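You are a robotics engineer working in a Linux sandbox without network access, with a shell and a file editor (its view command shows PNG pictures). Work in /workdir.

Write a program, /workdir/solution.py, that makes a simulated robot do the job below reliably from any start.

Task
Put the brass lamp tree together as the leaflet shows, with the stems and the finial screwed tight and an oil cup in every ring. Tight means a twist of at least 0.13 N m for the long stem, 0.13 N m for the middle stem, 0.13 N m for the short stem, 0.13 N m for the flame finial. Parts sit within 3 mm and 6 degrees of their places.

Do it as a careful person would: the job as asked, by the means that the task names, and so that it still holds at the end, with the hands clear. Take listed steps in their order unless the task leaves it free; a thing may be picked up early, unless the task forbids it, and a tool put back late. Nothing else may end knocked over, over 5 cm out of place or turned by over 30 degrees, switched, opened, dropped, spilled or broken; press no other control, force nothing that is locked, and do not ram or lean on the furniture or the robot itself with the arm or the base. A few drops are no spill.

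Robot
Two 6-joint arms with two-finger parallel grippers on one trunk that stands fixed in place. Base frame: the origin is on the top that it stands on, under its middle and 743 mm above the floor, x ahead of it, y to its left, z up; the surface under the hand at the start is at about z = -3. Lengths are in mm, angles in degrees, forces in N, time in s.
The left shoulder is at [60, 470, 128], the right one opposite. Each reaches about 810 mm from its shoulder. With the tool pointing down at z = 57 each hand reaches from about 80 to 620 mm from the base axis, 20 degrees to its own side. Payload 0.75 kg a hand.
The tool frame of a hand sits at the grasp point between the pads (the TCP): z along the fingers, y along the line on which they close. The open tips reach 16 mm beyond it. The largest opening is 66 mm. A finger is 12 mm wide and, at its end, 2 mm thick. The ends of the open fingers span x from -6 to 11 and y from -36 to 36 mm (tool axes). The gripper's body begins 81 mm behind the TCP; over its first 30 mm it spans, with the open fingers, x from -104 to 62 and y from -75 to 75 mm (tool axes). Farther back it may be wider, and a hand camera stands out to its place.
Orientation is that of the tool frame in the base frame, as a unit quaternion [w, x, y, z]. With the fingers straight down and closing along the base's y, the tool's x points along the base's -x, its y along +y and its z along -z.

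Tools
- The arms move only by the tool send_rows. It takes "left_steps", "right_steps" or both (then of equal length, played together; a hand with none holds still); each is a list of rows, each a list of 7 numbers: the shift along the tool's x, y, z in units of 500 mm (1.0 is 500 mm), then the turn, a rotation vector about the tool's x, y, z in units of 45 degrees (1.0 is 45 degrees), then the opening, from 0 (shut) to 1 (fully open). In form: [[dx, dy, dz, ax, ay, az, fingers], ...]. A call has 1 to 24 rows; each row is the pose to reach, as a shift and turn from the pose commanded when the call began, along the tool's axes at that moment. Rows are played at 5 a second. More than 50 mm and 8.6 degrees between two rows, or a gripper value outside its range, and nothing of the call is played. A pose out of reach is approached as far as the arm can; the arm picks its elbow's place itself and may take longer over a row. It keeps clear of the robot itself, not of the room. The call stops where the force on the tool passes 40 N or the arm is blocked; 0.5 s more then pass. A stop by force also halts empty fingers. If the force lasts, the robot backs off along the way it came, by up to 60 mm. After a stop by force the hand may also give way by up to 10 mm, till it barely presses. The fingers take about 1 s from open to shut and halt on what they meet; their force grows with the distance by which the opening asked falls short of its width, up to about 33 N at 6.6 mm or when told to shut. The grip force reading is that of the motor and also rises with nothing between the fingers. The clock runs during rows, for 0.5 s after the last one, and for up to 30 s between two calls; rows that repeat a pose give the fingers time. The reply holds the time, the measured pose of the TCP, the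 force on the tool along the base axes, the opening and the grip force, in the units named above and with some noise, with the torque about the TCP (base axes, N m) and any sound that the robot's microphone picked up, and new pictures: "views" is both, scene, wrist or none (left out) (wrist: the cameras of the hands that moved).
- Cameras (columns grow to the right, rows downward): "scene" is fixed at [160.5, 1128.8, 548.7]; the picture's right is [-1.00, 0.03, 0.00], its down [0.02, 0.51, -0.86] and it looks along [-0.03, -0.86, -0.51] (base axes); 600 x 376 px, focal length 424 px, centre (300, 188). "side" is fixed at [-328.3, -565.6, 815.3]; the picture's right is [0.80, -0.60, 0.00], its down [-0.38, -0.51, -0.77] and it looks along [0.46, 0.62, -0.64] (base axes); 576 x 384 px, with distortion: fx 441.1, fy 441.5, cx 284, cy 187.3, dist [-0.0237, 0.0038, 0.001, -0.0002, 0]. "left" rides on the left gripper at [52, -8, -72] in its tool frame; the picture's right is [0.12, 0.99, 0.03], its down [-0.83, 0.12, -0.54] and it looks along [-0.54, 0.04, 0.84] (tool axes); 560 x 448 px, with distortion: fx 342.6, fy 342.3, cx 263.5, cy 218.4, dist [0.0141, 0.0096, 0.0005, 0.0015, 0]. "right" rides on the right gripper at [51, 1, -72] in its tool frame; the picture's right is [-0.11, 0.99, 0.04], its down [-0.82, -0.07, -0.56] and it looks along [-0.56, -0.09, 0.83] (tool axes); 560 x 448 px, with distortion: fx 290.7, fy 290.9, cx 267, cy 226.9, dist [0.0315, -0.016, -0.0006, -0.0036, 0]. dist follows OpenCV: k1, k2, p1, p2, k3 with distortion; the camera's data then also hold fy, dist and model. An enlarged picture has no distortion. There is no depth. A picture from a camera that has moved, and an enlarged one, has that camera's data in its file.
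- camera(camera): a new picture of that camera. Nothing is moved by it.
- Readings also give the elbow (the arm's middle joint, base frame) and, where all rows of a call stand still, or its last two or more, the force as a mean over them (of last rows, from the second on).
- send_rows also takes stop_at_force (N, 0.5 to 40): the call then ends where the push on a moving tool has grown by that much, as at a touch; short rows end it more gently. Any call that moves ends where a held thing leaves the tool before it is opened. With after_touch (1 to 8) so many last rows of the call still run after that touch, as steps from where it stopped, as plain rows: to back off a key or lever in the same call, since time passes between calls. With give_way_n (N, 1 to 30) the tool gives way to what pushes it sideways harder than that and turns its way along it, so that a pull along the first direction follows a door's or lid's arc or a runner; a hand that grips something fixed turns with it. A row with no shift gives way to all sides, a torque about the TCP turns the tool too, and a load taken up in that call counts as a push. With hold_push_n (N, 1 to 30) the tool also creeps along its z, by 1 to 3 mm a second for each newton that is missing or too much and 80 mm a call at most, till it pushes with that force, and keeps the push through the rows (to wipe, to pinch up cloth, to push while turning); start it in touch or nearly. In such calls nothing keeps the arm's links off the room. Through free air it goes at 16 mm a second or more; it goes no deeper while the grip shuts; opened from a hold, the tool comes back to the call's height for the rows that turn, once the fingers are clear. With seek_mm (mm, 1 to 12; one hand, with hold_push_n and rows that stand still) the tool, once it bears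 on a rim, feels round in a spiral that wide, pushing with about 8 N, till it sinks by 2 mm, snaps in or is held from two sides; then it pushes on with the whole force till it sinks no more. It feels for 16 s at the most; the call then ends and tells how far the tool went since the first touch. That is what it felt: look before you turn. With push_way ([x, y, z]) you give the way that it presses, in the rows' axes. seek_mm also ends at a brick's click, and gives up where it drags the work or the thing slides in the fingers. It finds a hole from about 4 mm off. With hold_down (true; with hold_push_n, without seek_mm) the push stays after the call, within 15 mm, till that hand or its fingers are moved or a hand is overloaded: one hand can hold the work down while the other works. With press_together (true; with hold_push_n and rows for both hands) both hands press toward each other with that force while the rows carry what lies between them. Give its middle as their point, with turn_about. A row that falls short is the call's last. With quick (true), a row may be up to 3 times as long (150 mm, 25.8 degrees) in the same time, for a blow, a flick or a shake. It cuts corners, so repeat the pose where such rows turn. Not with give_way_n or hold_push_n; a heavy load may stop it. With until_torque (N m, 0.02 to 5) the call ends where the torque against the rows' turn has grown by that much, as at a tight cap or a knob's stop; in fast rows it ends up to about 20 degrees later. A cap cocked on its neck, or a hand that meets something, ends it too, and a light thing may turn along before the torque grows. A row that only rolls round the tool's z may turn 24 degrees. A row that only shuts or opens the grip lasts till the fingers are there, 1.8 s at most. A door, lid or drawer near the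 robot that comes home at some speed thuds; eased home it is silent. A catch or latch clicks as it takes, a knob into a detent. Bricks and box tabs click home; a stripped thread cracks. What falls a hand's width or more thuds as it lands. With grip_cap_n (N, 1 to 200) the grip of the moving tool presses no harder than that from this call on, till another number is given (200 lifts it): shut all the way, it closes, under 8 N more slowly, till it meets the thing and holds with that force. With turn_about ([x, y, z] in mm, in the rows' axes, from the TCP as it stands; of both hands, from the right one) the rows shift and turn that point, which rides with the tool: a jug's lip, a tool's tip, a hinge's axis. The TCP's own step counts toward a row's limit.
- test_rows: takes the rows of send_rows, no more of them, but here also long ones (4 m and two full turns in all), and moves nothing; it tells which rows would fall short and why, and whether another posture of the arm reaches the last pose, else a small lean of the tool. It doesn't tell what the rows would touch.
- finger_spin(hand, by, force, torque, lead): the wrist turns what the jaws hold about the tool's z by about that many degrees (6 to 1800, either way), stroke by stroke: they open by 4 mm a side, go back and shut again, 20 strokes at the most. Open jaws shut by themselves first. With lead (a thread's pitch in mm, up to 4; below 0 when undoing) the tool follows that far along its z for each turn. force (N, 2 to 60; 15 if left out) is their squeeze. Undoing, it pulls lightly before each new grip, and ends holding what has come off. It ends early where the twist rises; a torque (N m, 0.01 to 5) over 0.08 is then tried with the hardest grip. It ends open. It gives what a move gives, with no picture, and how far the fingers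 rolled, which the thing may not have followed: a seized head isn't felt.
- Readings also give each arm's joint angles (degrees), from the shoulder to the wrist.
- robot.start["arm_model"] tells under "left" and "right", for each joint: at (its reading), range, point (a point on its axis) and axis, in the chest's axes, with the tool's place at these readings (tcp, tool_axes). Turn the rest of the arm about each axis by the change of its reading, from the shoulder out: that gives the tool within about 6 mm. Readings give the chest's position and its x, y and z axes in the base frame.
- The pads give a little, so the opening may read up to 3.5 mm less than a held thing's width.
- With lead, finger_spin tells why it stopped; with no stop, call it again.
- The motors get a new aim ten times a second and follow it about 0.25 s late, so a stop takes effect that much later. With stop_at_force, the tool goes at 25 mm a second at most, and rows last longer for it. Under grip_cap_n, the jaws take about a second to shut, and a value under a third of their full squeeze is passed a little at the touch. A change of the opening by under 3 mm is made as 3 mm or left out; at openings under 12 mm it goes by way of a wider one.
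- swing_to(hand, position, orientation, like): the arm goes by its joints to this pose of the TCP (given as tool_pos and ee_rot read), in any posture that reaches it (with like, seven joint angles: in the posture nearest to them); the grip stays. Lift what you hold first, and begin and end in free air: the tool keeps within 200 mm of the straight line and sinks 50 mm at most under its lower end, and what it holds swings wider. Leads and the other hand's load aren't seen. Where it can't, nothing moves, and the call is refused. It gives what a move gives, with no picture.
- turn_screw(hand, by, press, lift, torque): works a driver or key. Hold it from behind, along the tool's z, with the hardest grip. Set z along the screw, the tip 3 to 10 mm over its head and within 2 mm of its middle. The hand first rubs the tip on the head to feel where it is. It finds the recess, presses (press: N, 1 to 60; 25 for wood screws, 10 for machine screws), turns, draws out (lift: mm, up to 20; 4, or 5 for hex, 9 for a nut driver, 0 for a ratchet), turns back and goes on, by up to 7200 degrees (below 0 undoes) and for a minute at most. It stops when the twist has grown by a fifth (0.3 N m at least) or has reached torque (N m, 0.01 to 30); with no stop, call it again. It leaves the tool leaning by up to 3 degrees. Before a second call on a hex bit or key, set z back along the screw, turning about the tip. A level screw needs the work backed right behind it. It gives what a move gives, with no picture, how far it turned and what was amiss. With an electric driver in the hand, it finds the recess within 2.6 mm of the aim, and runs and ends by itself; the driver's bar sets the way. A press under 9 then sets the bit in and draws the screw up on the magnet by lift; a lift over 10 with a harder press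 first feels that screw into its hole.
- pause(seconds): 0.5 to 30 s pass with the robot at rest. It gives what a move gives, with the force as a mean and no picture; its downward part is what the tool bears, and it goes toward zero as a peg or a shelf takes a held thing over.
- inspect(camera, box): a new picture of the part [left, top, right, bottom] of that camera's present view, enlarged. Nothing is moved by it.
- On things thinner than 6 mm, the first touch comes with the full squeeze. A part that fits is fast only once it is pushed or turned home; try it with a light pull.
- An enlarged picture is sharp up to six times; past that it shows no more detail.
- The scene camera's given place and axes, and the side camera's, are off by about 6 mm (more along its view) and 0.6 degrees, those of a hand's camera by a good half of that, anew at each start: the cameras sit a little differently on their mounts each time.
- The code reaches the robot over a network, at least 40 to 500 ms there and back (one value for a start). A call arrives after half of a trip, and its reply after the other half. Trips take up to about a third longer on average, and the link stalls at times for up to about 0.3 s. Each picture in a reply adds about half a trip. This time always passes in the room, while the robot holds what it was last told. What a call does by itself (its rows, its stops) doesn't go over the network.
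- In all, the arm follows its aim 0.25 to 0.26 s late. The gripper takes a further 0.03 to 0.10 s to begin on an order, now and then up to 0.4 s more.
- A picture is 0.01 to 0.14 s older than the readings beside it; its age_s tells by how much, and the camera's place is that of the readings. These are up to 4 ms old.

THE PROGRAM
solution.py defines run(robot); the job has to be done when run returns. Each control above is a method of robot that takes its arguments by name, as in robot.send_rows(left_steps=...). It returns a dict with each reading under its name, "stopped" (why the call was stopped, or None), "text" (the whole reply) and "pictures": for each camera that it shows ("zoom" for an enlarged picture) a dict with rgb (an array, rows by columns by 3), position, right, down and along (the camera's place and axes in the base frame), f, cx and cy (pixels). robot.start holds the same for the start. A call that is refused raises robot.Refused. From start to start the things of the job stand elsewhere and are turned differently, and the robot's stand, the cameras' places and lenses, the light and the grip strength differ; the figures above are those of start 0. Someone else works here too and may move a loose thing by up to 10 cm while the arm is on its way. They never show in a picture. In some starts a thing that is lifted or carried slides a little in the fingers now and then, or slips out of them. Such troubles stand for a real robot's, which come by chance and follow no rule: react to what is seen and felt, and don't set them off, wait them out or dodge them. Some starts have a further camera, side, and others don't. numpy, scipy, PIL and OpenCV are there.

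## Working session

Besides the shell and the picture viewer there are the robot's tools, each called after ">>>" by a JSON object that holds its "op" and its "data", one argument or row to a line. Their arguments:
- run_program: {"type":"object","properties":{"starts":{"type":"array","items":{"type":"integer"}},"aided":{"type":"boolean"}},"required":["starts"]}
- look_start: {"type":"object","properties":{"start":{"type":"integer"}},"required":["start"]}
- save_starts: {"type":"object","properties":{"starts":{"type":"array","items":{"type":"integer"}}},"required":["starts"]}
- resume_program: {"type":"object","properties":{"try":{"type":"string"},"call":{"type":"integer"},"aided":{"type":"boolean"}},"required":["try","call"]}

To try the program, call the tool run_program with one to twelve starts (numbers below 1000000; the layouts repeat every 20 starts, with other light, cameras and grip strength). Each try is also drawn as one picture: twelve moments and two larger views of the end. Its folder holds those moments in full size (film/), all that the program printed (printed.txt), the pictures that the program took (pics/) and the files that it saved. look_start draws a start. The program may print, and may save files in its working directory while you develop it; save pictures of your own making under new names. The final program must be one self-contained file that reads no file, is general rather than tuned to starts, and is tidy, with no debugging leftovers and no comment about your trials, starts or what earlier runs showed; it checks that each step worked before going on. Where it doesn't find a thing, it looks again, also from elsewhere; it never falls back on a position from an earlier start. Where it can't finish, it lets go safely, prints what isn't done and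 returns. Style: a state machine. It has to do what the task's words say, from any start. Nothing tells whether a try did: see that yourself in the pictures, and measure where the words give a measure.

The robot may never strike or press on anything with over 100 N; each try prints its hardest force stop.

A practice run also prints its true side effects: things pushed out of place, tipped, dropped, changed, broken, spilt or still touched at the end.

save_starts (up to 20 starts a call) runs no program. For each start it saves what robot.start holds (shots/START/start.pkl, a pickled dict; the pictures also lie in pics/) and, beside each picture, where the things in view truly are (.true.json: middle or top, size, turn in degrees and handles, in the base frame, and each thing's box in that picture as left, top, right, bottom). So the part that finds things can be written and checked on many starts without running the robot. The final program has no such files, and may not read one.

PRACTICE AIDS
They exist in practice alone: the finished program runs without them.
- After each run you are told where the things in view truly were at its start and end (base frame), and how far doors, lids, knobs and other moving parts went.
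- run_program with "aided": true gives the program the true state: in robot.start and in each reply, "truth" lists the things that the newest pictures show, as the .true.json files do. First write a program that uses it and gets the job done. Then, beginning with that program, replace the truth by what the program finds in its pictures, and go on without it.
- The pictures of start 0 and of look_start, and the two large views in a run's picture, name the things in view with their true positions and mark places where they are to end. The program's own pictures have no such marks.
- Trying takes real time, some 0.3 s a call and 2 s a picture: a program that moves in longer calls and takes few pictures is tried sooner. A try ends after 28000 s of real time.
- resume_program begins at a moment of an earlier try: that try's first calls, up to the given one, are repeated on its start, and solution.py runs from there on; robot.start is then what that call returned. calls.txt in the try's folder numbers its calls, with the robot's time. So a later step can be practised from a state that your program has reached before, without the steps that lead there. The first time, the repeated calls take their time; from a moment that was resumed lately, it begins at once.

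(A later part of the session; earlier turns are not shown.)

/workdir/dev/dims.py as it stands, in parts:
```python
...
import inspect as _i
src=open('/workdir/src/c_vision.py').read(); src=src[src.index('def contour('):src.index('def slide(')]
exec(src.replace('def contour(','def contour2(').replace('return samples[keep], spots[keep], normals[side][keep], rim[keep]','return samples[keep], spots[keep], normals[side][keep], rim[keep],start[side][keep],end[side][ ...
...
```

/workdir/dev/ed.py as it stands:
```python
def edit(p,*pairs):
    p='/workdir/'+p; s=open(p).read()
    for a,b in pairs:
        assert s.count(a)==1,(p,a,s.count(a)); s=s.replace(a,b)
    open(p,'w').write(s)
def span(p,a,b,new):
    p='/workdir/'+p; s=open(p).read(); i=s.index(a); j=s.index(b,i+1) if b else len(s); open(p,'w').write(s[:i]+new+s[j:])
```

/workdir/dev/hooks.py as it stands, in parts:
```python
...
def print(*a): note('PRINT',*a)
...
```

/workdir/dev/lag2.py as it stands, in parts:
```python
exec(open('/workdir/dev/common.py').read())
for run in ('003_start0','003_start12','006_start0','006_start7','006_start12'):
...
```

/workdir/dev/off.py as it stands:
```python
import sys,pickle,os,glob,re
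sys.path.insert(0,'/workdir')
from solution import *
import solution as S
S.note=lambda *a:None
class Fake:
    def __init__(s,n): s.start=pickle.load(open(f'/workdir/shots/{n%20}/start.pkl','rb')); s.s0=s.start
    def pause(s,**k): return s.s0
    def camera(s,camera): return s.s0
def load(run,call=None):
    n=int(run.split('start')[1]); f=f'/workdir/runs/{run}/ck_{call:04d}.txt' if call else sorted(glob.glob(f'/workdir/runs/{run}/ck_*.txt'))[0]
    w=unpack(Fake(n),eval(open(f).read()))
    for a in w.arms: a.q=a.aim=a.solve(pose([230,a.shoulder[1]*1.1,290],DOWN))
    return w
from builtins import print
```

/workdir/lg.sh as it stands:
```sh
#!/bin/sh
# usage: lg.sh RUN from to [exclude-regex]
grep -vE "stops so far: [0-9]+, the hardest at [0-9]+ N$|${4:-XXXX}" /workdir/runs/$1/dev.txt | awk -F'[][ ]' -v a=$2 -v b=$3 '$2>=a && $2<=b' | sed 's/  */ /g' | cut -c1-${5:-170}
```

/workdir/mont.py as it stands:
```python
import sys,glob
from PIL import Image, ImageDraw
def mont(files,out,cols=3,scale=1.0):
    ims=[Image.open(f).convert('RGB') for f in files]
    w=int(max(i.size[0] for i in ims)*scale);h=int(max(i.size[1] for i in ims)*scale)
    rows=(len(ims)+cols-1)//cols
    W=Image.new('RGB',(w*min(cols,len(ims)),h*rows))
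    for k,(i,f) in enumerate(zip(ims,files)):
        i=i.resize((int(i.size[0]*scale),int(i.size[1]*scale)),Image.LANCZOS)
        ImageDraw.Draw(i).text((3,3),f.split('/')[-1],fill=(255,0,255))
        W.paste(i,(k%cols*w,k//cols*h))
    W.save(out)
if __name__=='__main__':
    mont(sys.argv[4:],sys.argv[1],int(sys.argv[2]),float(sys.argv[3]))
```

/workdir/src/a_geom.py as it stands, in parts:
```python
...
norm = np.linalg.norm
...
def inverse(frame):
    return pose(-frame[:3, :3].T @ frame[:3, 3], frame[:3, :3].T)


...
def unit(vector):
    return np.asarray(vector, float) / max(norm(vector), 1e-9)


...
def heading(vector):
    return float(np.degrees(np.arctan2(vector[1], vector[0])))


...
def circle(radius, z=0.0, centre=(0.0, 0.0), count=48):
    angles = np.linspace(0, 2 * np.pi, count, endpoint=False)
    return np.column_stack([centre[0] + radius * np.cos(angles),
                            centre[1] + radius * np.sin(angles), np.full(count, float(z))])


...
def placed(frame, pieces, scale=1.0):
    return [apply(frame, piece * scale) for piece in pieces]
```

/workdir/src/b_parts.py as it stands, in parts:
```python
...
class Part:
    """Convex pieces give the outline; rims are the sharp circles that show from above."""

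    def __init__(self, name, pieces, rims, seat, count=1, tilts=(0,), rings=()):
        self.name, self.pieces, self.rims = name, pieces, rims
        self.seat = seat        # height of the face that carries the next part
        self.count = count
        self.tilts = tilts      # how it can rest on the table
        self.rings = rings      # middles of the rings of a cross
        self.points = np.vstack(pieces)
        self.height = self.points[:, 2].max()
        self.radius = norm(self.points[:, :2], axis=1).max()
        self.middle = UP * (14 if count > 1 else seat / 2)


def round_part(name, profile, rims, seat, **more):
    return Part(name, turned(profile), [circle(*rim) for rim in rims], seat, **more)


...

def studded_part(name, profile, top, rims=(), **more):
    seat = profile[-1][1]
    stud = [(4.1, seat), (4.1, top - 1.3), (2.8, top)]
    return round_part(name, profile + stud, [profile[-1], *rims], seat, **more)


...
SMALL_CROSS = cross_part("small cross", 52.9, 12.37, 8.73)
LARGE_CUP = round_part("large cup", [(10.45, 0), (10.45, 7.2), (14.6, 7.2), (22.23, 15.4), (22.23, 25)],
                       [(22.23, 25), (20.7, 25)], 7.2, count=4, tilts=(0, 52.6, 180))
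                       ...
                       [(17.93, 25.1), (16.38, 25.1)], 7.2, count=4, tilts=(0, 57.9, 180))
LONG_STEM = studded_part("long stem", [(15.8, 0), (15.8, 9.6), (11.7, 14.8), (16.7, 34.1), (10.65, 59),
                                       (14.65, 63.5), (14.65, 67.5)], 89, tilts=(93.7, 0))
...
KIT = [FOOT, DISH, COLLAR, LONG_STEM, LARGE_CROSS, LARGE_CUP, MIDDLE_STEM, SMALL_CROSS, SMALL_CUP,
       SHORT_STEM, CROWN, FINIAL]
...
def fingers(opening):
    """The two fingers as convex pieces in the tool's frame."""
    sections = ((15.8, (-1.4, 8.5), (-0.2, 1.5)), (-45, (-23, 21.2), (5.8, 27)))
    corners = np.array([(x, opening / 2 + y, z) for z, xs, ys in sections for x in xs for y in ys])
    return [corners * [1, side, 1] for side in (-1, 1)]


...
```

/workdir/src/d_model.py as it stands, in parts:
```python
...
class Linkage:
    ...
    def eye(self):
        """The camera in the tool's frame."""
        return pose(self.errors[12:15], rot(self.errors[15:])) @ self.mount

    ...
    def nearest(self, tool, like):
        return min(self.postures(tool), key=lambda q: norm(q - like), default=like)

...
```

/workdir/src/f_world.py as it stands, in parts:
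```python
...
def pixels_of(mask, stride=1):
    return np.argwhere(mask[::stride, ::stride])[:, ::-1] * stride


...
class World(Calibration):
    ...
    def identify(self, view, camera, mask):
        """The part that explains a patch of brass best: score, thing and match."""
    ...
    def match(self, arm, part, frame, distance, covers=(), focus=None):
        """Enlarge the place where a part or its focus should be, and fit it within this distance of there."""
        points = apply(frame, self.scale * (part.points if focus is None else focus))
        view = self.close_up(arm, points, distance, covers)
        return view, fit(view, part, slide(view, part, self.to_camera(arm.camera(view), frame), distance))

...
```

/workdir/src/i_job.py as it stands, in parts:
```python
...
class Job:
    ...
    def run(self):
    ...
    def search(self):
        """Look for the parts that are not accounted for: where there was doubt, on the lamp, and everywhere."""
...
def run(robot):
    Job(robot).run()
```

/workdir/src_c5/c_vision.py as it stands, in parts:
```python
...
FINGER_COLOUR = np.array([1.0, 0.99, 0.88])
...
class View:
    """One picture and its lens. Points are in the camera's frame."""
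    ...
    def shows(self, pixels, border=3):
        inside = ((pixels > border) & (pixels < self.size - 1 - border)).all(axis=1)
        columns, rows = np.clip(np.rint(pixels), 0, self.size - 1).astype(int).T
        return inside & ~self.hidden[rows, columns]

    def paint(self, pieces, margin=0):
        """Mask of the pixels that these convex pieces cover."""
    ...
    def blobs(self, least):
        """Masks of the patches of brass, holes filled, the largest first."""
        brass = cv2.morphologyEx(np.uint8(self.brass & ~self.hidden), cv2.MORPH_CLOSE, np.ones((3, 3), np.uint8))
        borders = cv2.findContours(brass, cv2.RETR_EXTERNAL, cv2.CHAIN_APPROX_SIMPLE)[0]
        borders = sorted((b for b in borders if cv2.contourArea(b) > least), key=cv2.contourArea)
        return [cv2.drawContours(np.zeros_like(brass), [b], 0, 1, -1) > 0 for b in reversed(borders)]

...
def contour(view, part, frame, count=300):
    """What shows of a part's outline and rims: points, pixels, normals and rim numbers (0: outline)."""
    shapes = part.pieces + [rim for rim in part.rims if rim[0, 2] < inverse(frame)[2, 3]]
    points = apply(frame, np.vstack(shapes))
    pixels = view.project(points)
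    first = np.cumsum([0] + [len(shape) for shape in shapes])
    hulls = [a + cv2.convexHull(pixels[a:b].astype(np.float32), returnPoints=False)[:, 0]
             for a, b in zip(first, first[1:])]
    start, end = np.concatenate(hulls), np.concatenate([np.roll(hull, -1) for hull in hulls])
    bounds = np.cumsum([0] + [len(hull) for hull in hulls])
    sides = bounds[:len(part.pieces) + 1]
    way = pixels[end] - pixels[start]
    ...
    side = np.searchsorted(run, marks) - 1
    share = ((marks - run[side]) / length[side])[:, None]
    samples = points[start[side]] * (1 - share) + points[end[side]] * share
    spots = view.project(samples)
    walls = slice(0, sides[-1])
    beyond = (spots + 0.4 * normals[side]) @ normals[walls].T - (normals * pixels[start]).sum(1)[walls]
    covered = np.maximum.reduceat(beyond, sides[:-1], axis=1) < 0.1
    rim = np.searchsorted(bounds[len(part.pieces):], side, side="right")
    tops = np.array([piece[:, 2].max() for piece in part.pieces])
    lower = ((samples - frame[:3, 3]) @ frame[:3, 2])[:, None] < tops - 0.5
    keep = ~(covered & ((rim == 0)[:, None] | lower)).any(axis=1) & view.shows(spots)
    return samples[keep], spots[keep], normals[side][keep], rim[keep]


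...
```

```bash
cd /workdir; ./lg.sh 029_start110 184 195 "XX" 150 | sed 's/dq \[[^]]*\]//'; echo; ./lg.sh 029_start118 645 664 "move" 150; echo; ./lg.sh 029_start103 1285 1340 "move|STATE" 140
```

```text
[184 t272] move r 1 [ 323.2 -126.4 139.9] err [-0.3 -1.1 0.2]  F [-1.8, -1.3, -4.8] w 28.40
[185 t274] move r 1 [ 323.1 -126.4 140.1] err [-0.4 -1. -0. ]  F [-4.2, -7.6, -5.1] w 28.40
[186 t275] move r 1 [ 323.1 -126.4 140.1] err [-0.1 1.9 -0.5]  F [2.0, 3.0, -2.4] w 28.40
[187 t277] move r 1 [ 323.3 -126.4 139.6] err [-0.3 0.4 0.4]  F [-1.3, -1.6, -4.6] w 28.40
[188 t278] move r 1 [ 323.2 -126.5 140.1] err [-0.3 0.5 0. ]  F [-1.4, -0.3, -4.5] w 28.40
[189 t280] move r 1 [ 323.2 -126.5 140.1] err [-0.3 0.5 0. ]  F [1.7, 3.4, -4.0] w 28.40
[190 t281] move r 1 [ 323.2 -126.5 140.1] err [ 0.7 -0.1 -0.1]  F [2.1, 4.0, -0.9] w 28.40
[191 t284] move r 1 [ 324.8 -125.5 127.2] err [-1.1 -0.1 1.4]  F [-6.9, -9.2, -1.7] w 28.40
[191 t284] PRESS long stem rise 14.6 [ 0.9 -0.3 15.4] -> [-0. -0.7 3.9] F [-6.9, -9.2, -1.7]
[194 t293] move r 1 [ 323.8 -125.9 137. ] err [-0.2 -1.1 -6.2]  F [-2.8, -5.7, -19.6] w 28.60
[195 t296] move r 1 [ 323.8 -125.9 128. ] err [ 0. -1.1 2.7]  F [2.4, 3.1, 9.6] w 28.40
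[195 t296] CAUGHT False

[645 t1049] match left middle stem 0.97 at [399.7 278.9 -5.4] off [ 0.1 -0.3 -1. -0.1 0.2 0. ]
[645 t1049] PICK left middle stem 0 [ 399.9 278.8 -120. ] cost 6.00 leans 0 0 to [281.5 132.8 124.7] FINAL
[647 t1052] match left middle stem 0.90 at [399.9 278.8 -5.4] off [-0.3 -0. -0.9 -0.1 0.2 0. ]
[653 t1065] TEXT send_rows stopped in row 8 (left hand): the held thing left the tool; the commanded pose is now the measured one
[653 t1065] PRINT Trouble: the left arm was stopped: stopped in row 8 (left hand): the held thing left the tool; the commanded pose is now the measure
[653 t1065] STATE recover
[657 t1072] STATE inspect
[660 t1075] match left large cross 0.89 at [281.5 132.8 115.2] off [-0.5 -1.7 -1.4 -2.1 -0.7 -0.6]
[661 t1075] match left large cup 0.86 at [221.9 179.5 118.2] off [-0.3 0.8 -1.5 0. 0.3 -0. ]
[662 t1075] match left large cup 0.98 at [339.9 83.6 118.2] off [-0.6 -1.5 -1.2 -0.1 0.2 0. ]
[663 t1075] match left large cup 0.94 at [232.9 72.5 118.2] off [-1.4 -0.2 -1.6 0.1 0.5 -0. ]
[664 t1075] match left large cup 0.98 at [328.8 190.5 118.2] off [ 0.7 -0. -1.2 -0.1 0.7 0. ]
[664 t1075] HEADINGS 50.24 4 cups 
[664 t1075] STATE search

[1285 t2003] PICK left finial 83.70 [478.7 357. 77.6] cost 42.43 leans 40 44 to [160. 20. -0.8] 
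[1287 t2007] match left finial 0.00 at [478.7 357. 8.4] off [-2.3 6.3 -0.5 0. -0. 0. ]
[1287 t2007] PRINT Trouble: the finial is not where it was
[1291 t2017] identify finial 83.70 [297.7 608.5 9.6] 0.16 0.25
[1292 t2017] hunt finial 0.61 near [321.7 611.4 11.2] at [311.9 625.9 -7.1] slant 79
[1293 t2017] identify finial 83.70 [424.3 450.2 237.8] 0.87 0.92
[1293 t2017] PICK left finial 83.70 [419.5 444.9 241.4] cost 46.02 leans 40 44 to [100. -80. -0.7] 
[1295 t2023] match left finial 0.91 at [419.5 444.9 8.4] off [ 0.1 0.4 -1.6 1.2 -0.7 -0.4]
[1302 t2037] TEXT send_rows stopped in row 7 (left hand): the held thing left the tool; the commanded pose is now the measured one
[1302 t2037] PRINT Trouble: the left arm was stopped: stopped in row 7 (left hand): the held thing left the tool; the commanded pose is now 
[1310 t2048] hunt finial 0.39 near [426.2 618.5 11.1] at [457.4 633.1 15.9] slant 66
[1311 t2048] identify finial 83.70 [438. 413.8 199.6] 0.65 0.70
[1312 t2048] identify finial 83.70 [479. 615.9 28.5] 0.15 0.29
[1312 t2048] PICK left finial 83.70 [432. 411.1 198.8] cost 49.06 leans 40 44 to [100. -80. -0.9] 
[1314 t2057] match left finial 0.70 at [432. 411.1 8.3] off [ 0.5 2.1 -4.5 0.2 1.2 5. ]
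[1329 t2082] match left finial 0.52 at [432.2 411.7 50.7] off [ 0.6 -0.2 -3. 0.9 -3. -2.8]
[1329 t2082] in hand [ 1.1 0.6 14.4] axis [-41. -3. -39.9] w 21.60
[1329 t2082] SLID finial [-1.5 0.8 2.7 -2.1 2.5 2. ]
[1331 t2087] match left finial 0.52 at [105.3 -82.1 40.2] off [-2. -1.3 -1.5 1. -0.3 -0. ]
[1331 t2087] in hand [ 0.3 1.1 17.2] axis [-41.6 -2.4 -39.3] w 21.60
[1337 t2100] match left finial 0.33 at [100.6 -79.5 -0.9] off [-14.6 2.9 -6. 0.1 -0.2 0. ]
[1337 t2100] PRINT Trouble: the finial is not where it was
```

```bash
cd /workdir; ./lg.sh 029_start118 665 690 "move|STATE" 140 | head; r=runs/029_start103; python3 mont.py /tmp/a.png 4 0.55 $r/m1295.jpg $r/m1314.jpg $r/m1329.jpg $r/m1331.jpg $r/m1292.jpg runs/029_start118/m0647.jpg runs/029_start116/m0223.jpg runs/029_start116/m0178.jpg
```

```text
[667 t1080] identify middle stem 94.70 [389.2 319.9 104.6] 0.78 0.82
[667 t1080] PICK left middle stem 94.70 [389.7 317.8 104.3] cost 34.22 leans 50 45 to [420. 280. -5.4] 
[669 t1087] match left middle stem 0.93 at [389.7 317.8 10.9] off [-0.3 -0. -0. 0. 0. -0. ]
[675 t1098] match left middle stem 0.92 at [388.9 317.1 53.1] off [ 0.9 0.1 -0.5 0.2 0.1 0.4]
[675 t1098] in hand [ 4.5 0.2 11. ] axis [ 40. 0. -41.] w 27.30
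[677 t1103] match left middle stem 0.84 at [420.4 280.5 35.7] off [ 0.4 -0.5 -0.1 0.1 0. 0. ]
[677 t1103] in hand [ 4.5 0.2 11. ] axis [ 40. 0. -41.] w 27.30
[683 t1113] match left middle stem 0.94 at [421.7 281. -5.4] off [-0.2 -0.4 -0.7 -0.1 0.2 0. ]
[683 t1113] PICK left middle stem 0 [ 421.6 280.8 -119.9] cost 6.29 leans 0 0 to [280.9 131.5 124.7] FINAL
[685 t1117] match left middle stem 0.90 at [421.6 280.8 -5.4] off [ 0.1 0.1 -0.9 -0. 0.2 0. ]
```

View /tmp/a.png

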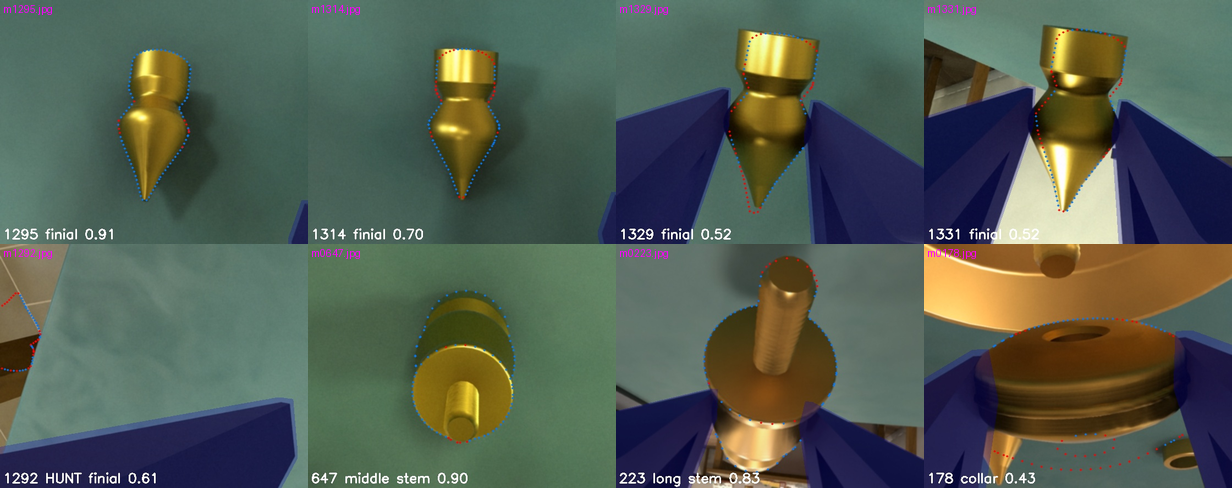

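```bash
cd /workdir; cat > /tmp/p6.py <<'E'
import sys; sys.path.insert(0,'/workdir/dev')
from ed import *
edit('src/b_parts.py',
('rims are the sharp circles that show from above."""','rims are the sharp circles that show from above or from below."""'),
("count=1, tilts=(0,), rings=()):\n        self.name, self.pieces, self.rims = name, pieces, rims","count=1, tilts=(0,), rings=(), lower_rims=()):\n        self.name, self.pieces, self.rims, self.lower_rims = name, pieces, rims, lower_rims"),
("def studded_part(",'''def cup_part(name, spigot, shoulder, radius, waist, height):
    profile = [(spigot, 0), (spigot, 7.2), (shoulder, 7.2), (radius, waist), (radius, height)]
    return round_part(name, profile, [(radius, height), (radius - 1.54, height)], 7.2, count=4,
                      tilts=(0, heading([radius - spigot, waist]), 180),
                      lower_rims=[circle(spigot), circle(shoulder, 7.2)])


def studded_part('''))
span('src/b_parts.py',"LARGE_CUP = ","LONG_STEM = ",'''LARGE_CUP = cup_part("large cup", 10.45, 14.6, 22.23, 15.4, 25)
SMALL_CUP = cup_part("small cup", 8.4, 12.5, 17.93, 15.2, 25.1)
''')
edit('src/c_vision.py',
("    shapes = part.pieces + [rim for rim in part.rims if rim[0, 2] < inverse(frame)[2, 3]]\n",
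"    eye = inverse(frame)[2, 3]\n    shapes = (part.pieces + [rim for rim in part.rims if rim[0, 2] < eye]\n              + [rim for rim in part.lower_rims if rim[0, 2] > eye])\n"),
('''    tops = np.array([piece[:, 2].max() for piece in part.pieces])
    lower = ((samples - frame[:3, 3]) @ frame[:3, 2])[:, None] < tops - 0.5
    keep = ~(covered & ((rim == 0)[:, None] | lower)).any(axis=1) & view.shows(spots)
''','''    bottoms, tops = np.array([(piece[:, 2].min(), piece[:, 2].max()) for piece in part.pieces]).T
    heights = ((samples - frame[:3, 3]) @ frame[:3, 2])[:, None]
    in_front = np.where(heights < eye, tops > heights + 0.5, bottoms < heights - 0.5)
    keep = ~(covered & ((rim == 0)[:, None] | in_front)).any(axis=1) & view.shows(spots)
'''))
E
python3 /tmp/p6.py; ./build.sh dev/hooks.py; ls runs/029_start114/pics | sed -n '5,9p'; cat >> dev/off.py <<'E'
import json
from PIL import Image
def picture(run,call,w,side=None,width=66):
    f=glob.glob(f'/workdir/runs/{run}/pics/*{call:03d}_*.json'); f=[x for x in f if int(os.path.basename(x).split('_')[0])==call][0]
    p=json.load(open(f)); p['rgb']=np.array(Image.open([x for x in glob.glob(f[:-4]+'*') if not x.endswith('json')][0]).convert('RGB'))
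    return p
E
ls runs/029_start114/pics | wc -l; grep -c "camera\|inspect" runs/029_start114/calls.txt; ls dev | tr '\n' ' '
```

```text
000_scene.json
000_scene.png
000_side.json
000_side.png
006_left.json
614
303
campose.py common.py dims.pkl dims.py e1.py e10.py e11.py e12.py e13.py e14.py e15.py e16.py e17.py e2.py e3.py e4.py e5.py e6.py e7.py e8.py e9.py ed.py edgeview.py errfit.py fing.py fing2.py fitprof.py fkfit.py hooks.py ident.py kin0.py lag.py lag2.py lint.py notes_of.py off.py resid.py sim.py state.py tw.py vis0.py zs.py zz.py 
```

```bash
cd /workdir; ls runs/029_start114/pics | sed -n '9,16p' | tr '\n' ' '; grep -m3 identify runs/029_start114/dev.txt | cut -c1-60; head -c 300 runs/029_start114/pics/007_*.json; grep -n "pics" dev/*.py | head -5 | cut -c1-260
```

```text
006_left.json 006_left.png 007_zoom.json 007_zoom.png 008_zoom.json 008_zoom.png 009_zoom.json 009_zoom.png [6 t10] identify drip dish 0 [286.6 124.9 -24.7] 0.59 0.80
[7 t10] identify crown dish 0 [427.6 -77.1 -53.6] 0.82 0.85
[8 t10] identify large cross 0 [293.8 431.8  36.9] 0.84 0.87
{"position": [296.7, 139.6, 396.7], "right": [-0.8724, 0.4888, 0.0047], "down": [0.4773, 0.8498, 0.2237], "along": [0.1054, 0.1974, -0.9747], "f": 1031.4, "cx": 281.3, "cy": 516.6, "age_s": 0.054}dev/dims.py:68:  pickle.dump(res,open('dev/dims.pkl','wb')); sheet(ims,'pics/dims.png',4,0.7)
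dev/errfit.py:16:    pics=[]
dev/errfit.py:18:        p=Picture.__new__(Picture);p.__dict__=d[2];pics.append(p)
dev/errfit.py:19:    M=[inverse(fk(d[0],d[1]))@p.given for d,p in zip(D,pics)]
dev/errfit.py:25:            for (h,q,_,C,(X,Q,N,J),_,_),pic,m in zip(D,pics,M):
```

```bash
cd /workdir; python3 - <<'E'
s=open('dev/off.py').read(); s=s[:s.index('def picture')]+'''def raw(run,name):
    f=glob.glob(f'/workdir/runs/{run}/pics/{name}.json')[0]; p=json.load(open(f)); p['rgb']=np.array(Image.open(f[:-4]+'png').convert('RGB')); return p
def world_of(run,call=None):
    w=load(run,call)
    for a in w.arms:
        a.lens=View(raw(run,'000_'+a.side)); shown=a.lens.image[a.lens.paint(placed(inverse(a.mount),fingers(66)))]; a.balance=unit(FINGER_COLOUR)/unit(np.median(shown,axis=0))
    return w
def view_of(run,call,a,width=66):
    v=View(raw(run,'%03d_*'%(call+1)),a.balance); v.q=a.nearest(v.given@inverse(a.mount),np.array([0,0,90,0,90,0.]))
    v.hidden=v.paint(placed(inverse(a.eye()),fingers(width)),int(v.focal[0]/150)); return v
def lines(run): return [(int(re.match(r'\\[(\\d+)',l).group(1)),l.split('] ',1)[1].strip()) for l in open(f'/workdir/runs/{run}/dev.txt') if l[0]=='[']
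BY={p.name:p for p in KIT}
'''
open('dev/off.py','w').write(s)
E
cat > dev/idt.py <<'E'
from off import *
os.chdir('/tmp')
def test(run,sel):
    w=world_of(run); side='l'; out=[]
    for n,l in lines(run):
        if l.startswith('move'): side=l[5]
        if l.startswith('identify') and sel(n,l):
            a=w.arms[side=='r']; v=view_of(run,n,a); ms=v.blobs(2000)
            if not ms: continue
            m=min(ms,key=lambda m:norm(pixels_of(m,3).mean(0)-v.size/2)); got=[]; B=S.best_of
            S.best_of=lambda r,k:(got.append(list(r)) if k==1 else 0,B(r,k))[1]; w.identify(v,a.camera(v),m); S.best_of=B
            best={}
            for s,t,_ in B(got[-1],9):
                if t: best.setdefault(t.part.name[0]+t.part.name[-2:]+'%d'%t.tilt,s)
            out.append('%d '%n+','.join('%s%s'%(k,('%.2f'%s)[1:]) for k,s in list(best.items())[:2]))
    print(run[-3:],' | '.join(out),flush=True)
for r in sys.argv[1:]: test(r,(lambda n,l:n>1010 and re.search(r'\[ *4\d\.',l)) if r=='028_start101' else lambda n,l:'cup 180' in l or 'cup 5' in l)
E
cd dev; (python3 idt.py 028_start101 029_start{114,105} & python3 idt.py 029_start{118,112}; wait) 2>&1 | cut -c1-700
```

```text
Traceback (most recent call last):
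  File "/workdir/dev/idt.py", line 17, in <module>
    for r in sys.argv[1:]: test(r,(lambda n,l:n>1010 and re.search(r'\[ *4\d\.',l)) if r=='028_start101' else lambda n,l:'cup 180' in l or 'cup 5' in l)
                           ~~~~^^^^^^^^^^^^^^^^^^^^^^^^^^^^^^^^^^^^^^^^^^^^^^^^^^^^^^^^^^^^^^^^^^^^^^^^^^^^^^^^^^^^^^^^^^^^^^^^^^^^^^^^^^^^^^^^^^^^^^^^^
  File "/workdir/dev/idt.py", line 8, in test
    a=w.arms[side=='r']; v=view_of(run,n,a); ms=v.blobs(2000)
                           ~~~~~~~^^^^^^^^^
  File "/workdir/dev/off.py", line 26, in view_of
    v=View(raw(run,'%03d_*'%(call+1)),a.balance); v.q=a.nearest(v.given@inverse(a.mount),np.array([0,0,90,0,90,0.]))
           ~~~^^^^^^^^^^^^^^^^^^^^^^^
  File "/workdir/dev/off.py", line 19, in raw
    f=glob.glob(f'/workdir/runs/{run}/pics/{name}.json')[0]; p=json.load(open(f)); p['rgb']=np.array(Image.open(f[:-4]+'png').convert('RGB')); return p
      ~~~~~~~~~~~~~~~~~~~~~~~~~~~~~~~~~~~~~~~~~~~~~~~~~~^^^
IndexError: list index out of range
Traceback (most recent call last):
  File "/workdir/dev/idt.py", line 17, in <module>
    for r in sys.argv[1:]: test(r,(lambda n,l:n>1010 and re.search(r'\[ *4\d\.',l)) if r=='028_start101' else lambda n,l:'cup 180' in l or 'cup 5' in l)
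                           ~~~~^^^^^^^^^^^^^^^^^^^^^^^^^^^^^^^^^^^^^^^^^^^^^^^^^^^^^^^^^^^^^^^^^^^^^^^^^^^^^^^^^^^^^^^^^^^^^^^^^^^^^^^^^^^^^^^^^^^^^^^^^
  File "/workdir/dev/idt.py", line 8, in test
    a=w.arms[side=='r']; v=view_of(run,n,a); ms=v.blobs(2000)
                           ~~~~~~~^^^^^^^^^
  File "/workdir/dev/off.py", line 26, in view_of
    v=View(raw(run,'%03d_*'%(call+1)),a.balance); v.q=a.nearest(v.given@inverse(a.mount),np.array([0,0,90,0,90,0.]))
           ~~~^^^^^^^^^^^^^^^^^^^^^^^
  File "/workdir/dev/off.py", line 19, in raw
    f=glob.glob(f'/workdir/runs/{run}/pics/{name}.json')[0]; p=json.load(open(f)); p['rgb']=np.array(Image.open(f[:-4]+'png').convert('RGB')); return p
      ~~~~~~~~~~~~~~~~~~~~~~~~~~~~~~~~~~~~~~~~~~~~~~~~~~^^^
IndexError: list index out of range
```

```bash
cd /workdir; ls runs/029_start114/pics | grep json | sed 's/.json//' | sed -n '5,22p' | tr '\n' ' '; echo; grep "camera\|inspect" runs/029_start114/calls.txt | head -18 | awk '{printf "%s:%s ",$1,$4}'; echo; ls runs/029_start114/pics | grep json | sort -n | tail -2;  grep "camera\|inspect" runs/029_start114/calls.txt | tail -2
```

```text
006_left 007_zoom 008_zoom 009_zoom 010_zoom 011_zoom 012_zoom 014_zoom 016_left 017_zoom 018_zoom 019_zoom 020_zoom 023_left 024_zoom 025_zoom 026_zoom 030_left 
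5:camera 6:inspect 7:inspect 8:inspect 9:inspect 10:inspect 11:inspect 12:inspect 14:camera 15:inspect 16:inspect 17:inspect 18:inspect 20:camera 21:inspect 22:inspect 23:inspect 26:camera 
1556_zoom.json
1557_zoom.json
1486 2176.7 s inspect
1487 2176.9 s inspect
```

```bash
cd /workdir; python3 - <<'E'
s=open('dev/off.py').read()
s=s.replace("raw(run,'%03d_*'%(call+1))","raw(run,names(run)[call])").replace("def view_of(",'''import functools
@functools.cache
def names(run):
    P=sorted((os.path.basename(f)[:-5] for f in glob.glob(f'/workdir/runs/{run}/pics/*.json') if '/000_' not in f),key=lambda n:int(n.split('_')[0]))
    return dict(zip([int(l.split()[0]) for l in open(f'/workdir/runs/{run}/calls.txt') if 'camera' in l or 'inspect' in l],P))
def view_of(''')
open('dev/off.py','w').write(s)
E
cd dev; (python3 idt.py 028_start101 029_start{114,105} & python3 idt.py 029_start{118,112}; wait) 2>&1 | tail -8 | cut -c1-700
```

```text
118 63 lup0.79,lup180.43 | 74 lup0.75,lup52.62 | 89 sup0.85,car0.70 | 101 fal83.02,sup57.01 | 570 lup0.78,lup52.60 | 578 lup0.86,lup52.67 | 585 lup0.79,lup52.62
101 1017 sup180.71,car0.66 | 1020 sup180.64,sup0.47 | 1024 sup180.74,lem0.69 | 1027 sup180.73,car0.67 | 1031 sup180.68,sup0.55 | 1034 sup180.66,sup0.52 | 1244 sup180.73,car0.69 | 1277 sup180.71,car0.69 | 1314 sup180.65,sup0.49 | 1340 lem0.71,sup180.70
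112 33 lup0.86,lup180.48 | 34 lup0.87,lup180.48 | 75 lup0.59,lup52.57 | 80 sup0.73,sup57.66 | 92 lem0.81,sup0.77 | 559 lup52.79,car0.19
114 63 lup0.93,lup180.47 | 64 sup0.78,car0.52 | 78 lup52.05,mem0.05 | 80 sup0.68,mem0.57 | 92 lup0.89,lup180.41 | 96 lup0.73,lup180.48 | 97 lup0.73,lup180.40 | 104 lup0.87,lup180.50 | 493 lup52.70,sup57.20
105 37 lup0.73,lup180.42 | 42 lup0.72,lup52.49 | 51 lup0.91,lup180.51 | 60 sup0.78,lem0.76 | 61 sup0.78,car0.48 | 73 lup0.95,lup180.46 | 91 lup0.82,lup180.46 | 92 sup0.82,car0.49 | 104 lup0.74,lup180.39 | 534 lup52.80,sup57.26 | 827 sup57.71,lup52.21 | 923 lem0.93,sup0.73 | 934 sem96.06,mem94.04
```

```bash
cd /workdir && wc -l src/*.py && cat src/a_geom.py src/b_parts.py
```

```text
  113 src/a_geom.py
  113 src/b_parts.py
  174 src/c_vision.py
  204 src/d_model.py
  164 src/e_arm.py
  345 src/f_world.py
  276 src/g_plan.py
  304 src/h_hand.py
  281 src/i_job.py
 1974 total
import collections
import contextlib
import copy
import itertools

import cv2
import numpy as np
from scipy.sparse.csgraph import dijkstra
from scipy.spatial.transform import Rotation

# --------------------------------------------------------------------------------------
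# Geometry: poses are 4 x 4 matrices, lengths in mm, angles in degrees
# --------------------------------------------------------------------------------------

UP = np.array([0.0, 0.0, 1.0])
norm = np.linalg.norm


def rot(vector):
    """Rotation matrix of a rotation vector."""
    return cv2.Rodrigues(np.radians(np.asarray(vector, float)))[0]


def rotvec(matrix):
    return Rotation.from_matrix(matrix[:3, :3]).as_rotvec(degrees=True)


def rx(angle):
    return rot([angle, 0, 0])


def ry(angle):
    return rot([0, angle, 0])


def rz(angle):
    return rot([0, 0, angle])


def pose(position=(0, 0, 0), rotation=None):
    result = np.eye(4)
    result[:3, 3] = position
    if rotation is not None:
        result[:3, :3] = rotation
    return result


def inverse(frame):
    return pose(-frame[:3, :3].T @ frame[:3, 3], frame[:3, :3].T)


def apply(frame, points):
    return np.asarray(points, float) @ frame[:3, :3].T + frame[:3, 3]


def shifted(frame, shift):
    return pose(frame[:3, 3] + shift, frame[:3, :3])


def unit(vector):
    return np.asarray(vector, float) / max(norm(vector), 1e-9)


def wrap(angle, period=360.0):
    return (angle + period / 2) % period - period / 2


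def heading(vector):
    return float(np.degrees(np.arctan2(vector[1], vector[0])))


def direction(angle):
    return rz(angle)[:, 0]


def angle_between(a, b):
    return float(np.degrees(np.arccos(np.clip(unit(a) @ unit(b), -1, 1))))


def slant(frame):
    """How far a frame's z is from straight up."""
    return angle_between(frame[:3, 2], UP)


def turn_onto(a, b):
    """The shortest rotation that takes direction a to direction b."""
    return rot(unit(np.cross(a, b)) * angle_between(a, b))


def circle(radius, z=0.0, centre=(0.0, 0.0), count=48):
    angles = np.linspace(0, 2 * np.pi, count, endpoint=False)
    return np.column_stack([centre[0] + radius * np.cos(angles),
                            centre[1] + radius * np.sin(angles), np.full(count, float(z))])


def nudged(frame, change):
    """The frame shifted by change[:3] and turned about its own origin by change[3:]."""
    return pose(frame[:3, 3] + change[:3], rot(change[3:]) @ frame[:3, :3])


def spun(frame, step):
    """The frame at every step of a turn about its z."""
    return [frame @ pose(rotation=rz(angle)) for angle in range(0, 360, step)]


def stretched(frame, factor):
    return pose(frame[:3, 3] * factor, frame[:3, :3])


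def placed(frame, pieces, scale=1.0):
    return [apply(frame, piece * scale) for piece in pieces]


# --------------------------------------------------------------------------------------
# The parts of the kit at their nominal size; each stands on z = 0 of its own frame
# --------------------------------------------------------------------------------------


def turned(profile, centre=(0.0, 0.0)):
    """Convex slices of the round body with this (radius, height) profile."""
    return [np.vstack([circle(*low, centre), circle(*high, centre)])
            for low, high in zip(profile, profile[1:]) if high[1] > low[1]]


class Part:
    """Convex pieces give the outline; rims are the sharp circles that show from above or from below."""

    def __init__(self, name, pieces, rims, seat, count=1, tilts=(0,), rings=(), lower_rims=()):
        self.name, self.pieces, self.rims, self.lower_rims = name, pieces, rims, lower_rims
        self.seat = seat        # height of the face that carries the next part
        self.count = count
        self.tilts = tilts      # how it can rest on the table
        self.rings = rings      # middles of the rings of a cross
        self.points = np.vstack(pieces)
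        self.height = self.points[:, 2].max()
        self.radius = norm(self.points[:, :2], axis=1).max()
        self.middle = UP * (14 if count > 1 else seat / 2)


def round_part(name, profile, rims, seat, **more):
    return Part(name, turned(profile), [circle(*rim) for rim in rims], seat, **more)


def cross_part(name, reach, ring, bore, hub=14.42, height=10.5):
    rings = [direction(90 * k) * reach for k in range(4)]
    pieces = turned([(hub, 0), (hub, height)])
    rims = [circle(hub, height), circle(4.5, height)]
    bar = np.array([(x, side * y, z) for x in (hub - 2, reach - ring + 2) for side in (-1, 1)
                    for y, z in ((2.4, 0.2), (3.8, 1.6), (3.8, 9), (2.4, 10.4))])
    for k, middle in enumerate(rings):
        pieces += turned([(ring, 0), (ring, height)], middle) + [bar @ rz(90 * k).T]
        rims += [circle(ring, height, middle), circle(bore, height, middle)]
    return Part(name, pieces, rims, height, rings=rings)


def cup_part(name, spigot, shoulder, radius, waist, height):
    profile = [(spigot, 0), (spigot, 7.2), (shoulder, 7.2), (radius, waist), (radius, height)]
    return round_part(name, profile, [(radius, height), (radius - 1.54, height)], 7.2, count=4,
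                      tilts=(0, heading([radius - spigot, waist]), 180),
                      lower_rims=[circle(spigot), circle(shoulder, 7.2)])


def studded_part(name, profile, top, rims=(), **more):
    seat = profile[-1][1]
    stud = [(4.1, seat), (4.1, top - 1.3), (2.8, top)]
    return round_part(name, profile + stud, [profile[-1], *rims], seat, **more)


FOOT = studded_part("foot", [(69.7, 0), (69.7, 6.8), (58, 9), (35, 20), (19.9, 32), (19.9, 35.3)], 75.6,
                    [(69.7, 6.8)])
DISH = round_part("drip dish", [(45.8, 0), (58.45, 14.6)],
                  [(58.45, 14.6), (57.05, 14.6), (11.45, 14.7), (4.55, 14.7)], 14.8)
COLLAR = round_part("collar", [(11.5, 0), (17.6, 3.4), (18.6, 7.6), (17.6, 11.4), (11.2, 14.8)],
                    [(4.55, 14.8)], 14.8)
CROWN = round_part("crown dish", [(16.2, 0), (28.85, 10.1)],
                   [(28.85, 10.1), (27.35, 10.1), (11.3, 10.2), (4.55, 10.2)], 10.4)
LARGE_CROSS = cross_part("large cross", 84.3, 14.45, 10.83)
SMALL_CROSS = cross_part("small cross", 52.9, 12.37, 8.73)
LARGE_CUP = cup_part("large cup", 10.45, 14.6, 22.23, 15.4, 25)
SMALL_CUP = cup_part("small cup", 8.4, 12.5, 17.93, 15.2, 25.1)
LONG_STEM = studded_part("long stem", [(15.8, 0), (15.8, 9.6), (11.7, 14.8), (16.7, 34.1), (10.65, 59),
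                                       (14.65, 63.5), (14.65, 67.5)], 89, tilts=(93.7, 0))
MIDDLE_STEM = studded_part("middle stem", [(14.7, 0), (14.7, 9.6), (10.6, 14.7), (15.4, 28.6), (9.55, 46.4),
                                           (13.6, 50.8), (13.6, 54.8)], 76.3, tilts=(94.7, 0))
SHORT_STEM = studded_part("short stem", [(13.75, 0), (13.75, 9.6), (10.3, 14), (13.5, 22.5), (8.8, 32.3),
                                         (12.55, 35.9), (12.55, 40)], 61.6, tilts=(96.8, 0))
FINIAL = round_part("finial", [(10.5, 0), (10.5, 9.5), (7.6, 14.7), (12.4, 23.7), (10.8, 28.7), (4.5, 40.5),
                               (1, 49.5)], [], 49.5, tilts=(83.7, 0))
# The parts in the order in which the leaflet puts them together.
KIT = [FOOT, DISH, COLLAR, LONG_STEM, LARGE_CROSS, LARGE_CUP, MIDDLE_STEM, SMALL_CROSS, SMALL_CUP,
       SHORT_STEM, CROWN, FINIAL]
CUPS = (LARGE_CUP, SMALL_CUP)
TIERS = {LARGE_CROSS: LARGE_CUP, SMALL_CROSS: SMALL_CUP}

PAD = np.array([3.5, 0.0, 11.0])     # the middle of the pads in the tool's frame
ON_AXIS = PAD * UP

# Where the pads take each part: the height on it, its width there, and how far the tool may lean.
Grip = collections.namedtuple("Grip", "height width lean pad", defaults=[PAD])
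GRIPS = {FOOT: Grip(44, 8, 10), DISH: Grip(9.5, 23, 40), COLLAR: Grip(7.6, 37, 50), CROWN: Grip(8.5, 22.6, 30),
         LARGE_CROSS: Grip(6.5, 29, 20), SMALL_CROSS: Grip(6.5, 29, 20),
         LARGE_CUP: Grip(20, 44.5, 50), SMALL_CUP: Grip(20, 36, 50),
         LONG_STEM: Grip(34, 33.4, 50), MIDDLE_STEM: Grip(28.6, 31, 50), SHORT_STEM: Grip(22.5, 27, 50),
         FINIAL: Grip(23.7, 25, 50)}
# The same for screwing, with the part on the axis of the wrist.
SCREWED = {LONG_STEM: Grip(61, 29.3, 0, ON_AXIS), MIDDLE_STEM: Grip(48, 27.2, 0, ON_AXIS),
           SHORT_STEM: Grip(34, 25, 0, ON_AXIS), FINIAL: Grip(9.5, 22, 0, ON_AXIS)}


def fingers(opening):
    """The two fingers as convex pieces in the tool's frame."""
    sections = ((15.8, (-1.4, 8.5), (-0.2, 1.5)), (-45, (-23, 21.2), (5.8, 27)))
    corners = np.array([(x, opening / 2 + y, z) for z, xs, ys in sections for x in xs for y in ys])
    return [corners * [1, side, 1] for side in (-1, 1)]


def hand_balls(opening, camera):
    """Balls (x, y, z, radius) that fill the hand, in the tool's frame."""
    finger = [(3.5, 1, 9, 4), (2, 3, 0, 7), (1, 6, -11, 9), (-7, 10, -25, 11), (8, 10, -25, 11),
              (-13, 15, -45, 14), (12, 15, -45, 14), (-16, 14, -68, 17), (18, 14, -68, 17)]
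    body = [(0, y, -90, 22) for y in (-60, -30, 0, 30, 60)] + [
        (*camera, 19), (30, 0, -92, 18), (0, 0, -125, 40), (0, 0, -160, 38), (0, 0, -200, 44),
        (-50, 0, -131, 22), (-80, 0, -123, 31), (-100, 0, -119, 31)]
    return np.array([(x, side * (y + opening / 2), z, r) for x, y, z, r in finger for side in (-1, 1)] + body)
```

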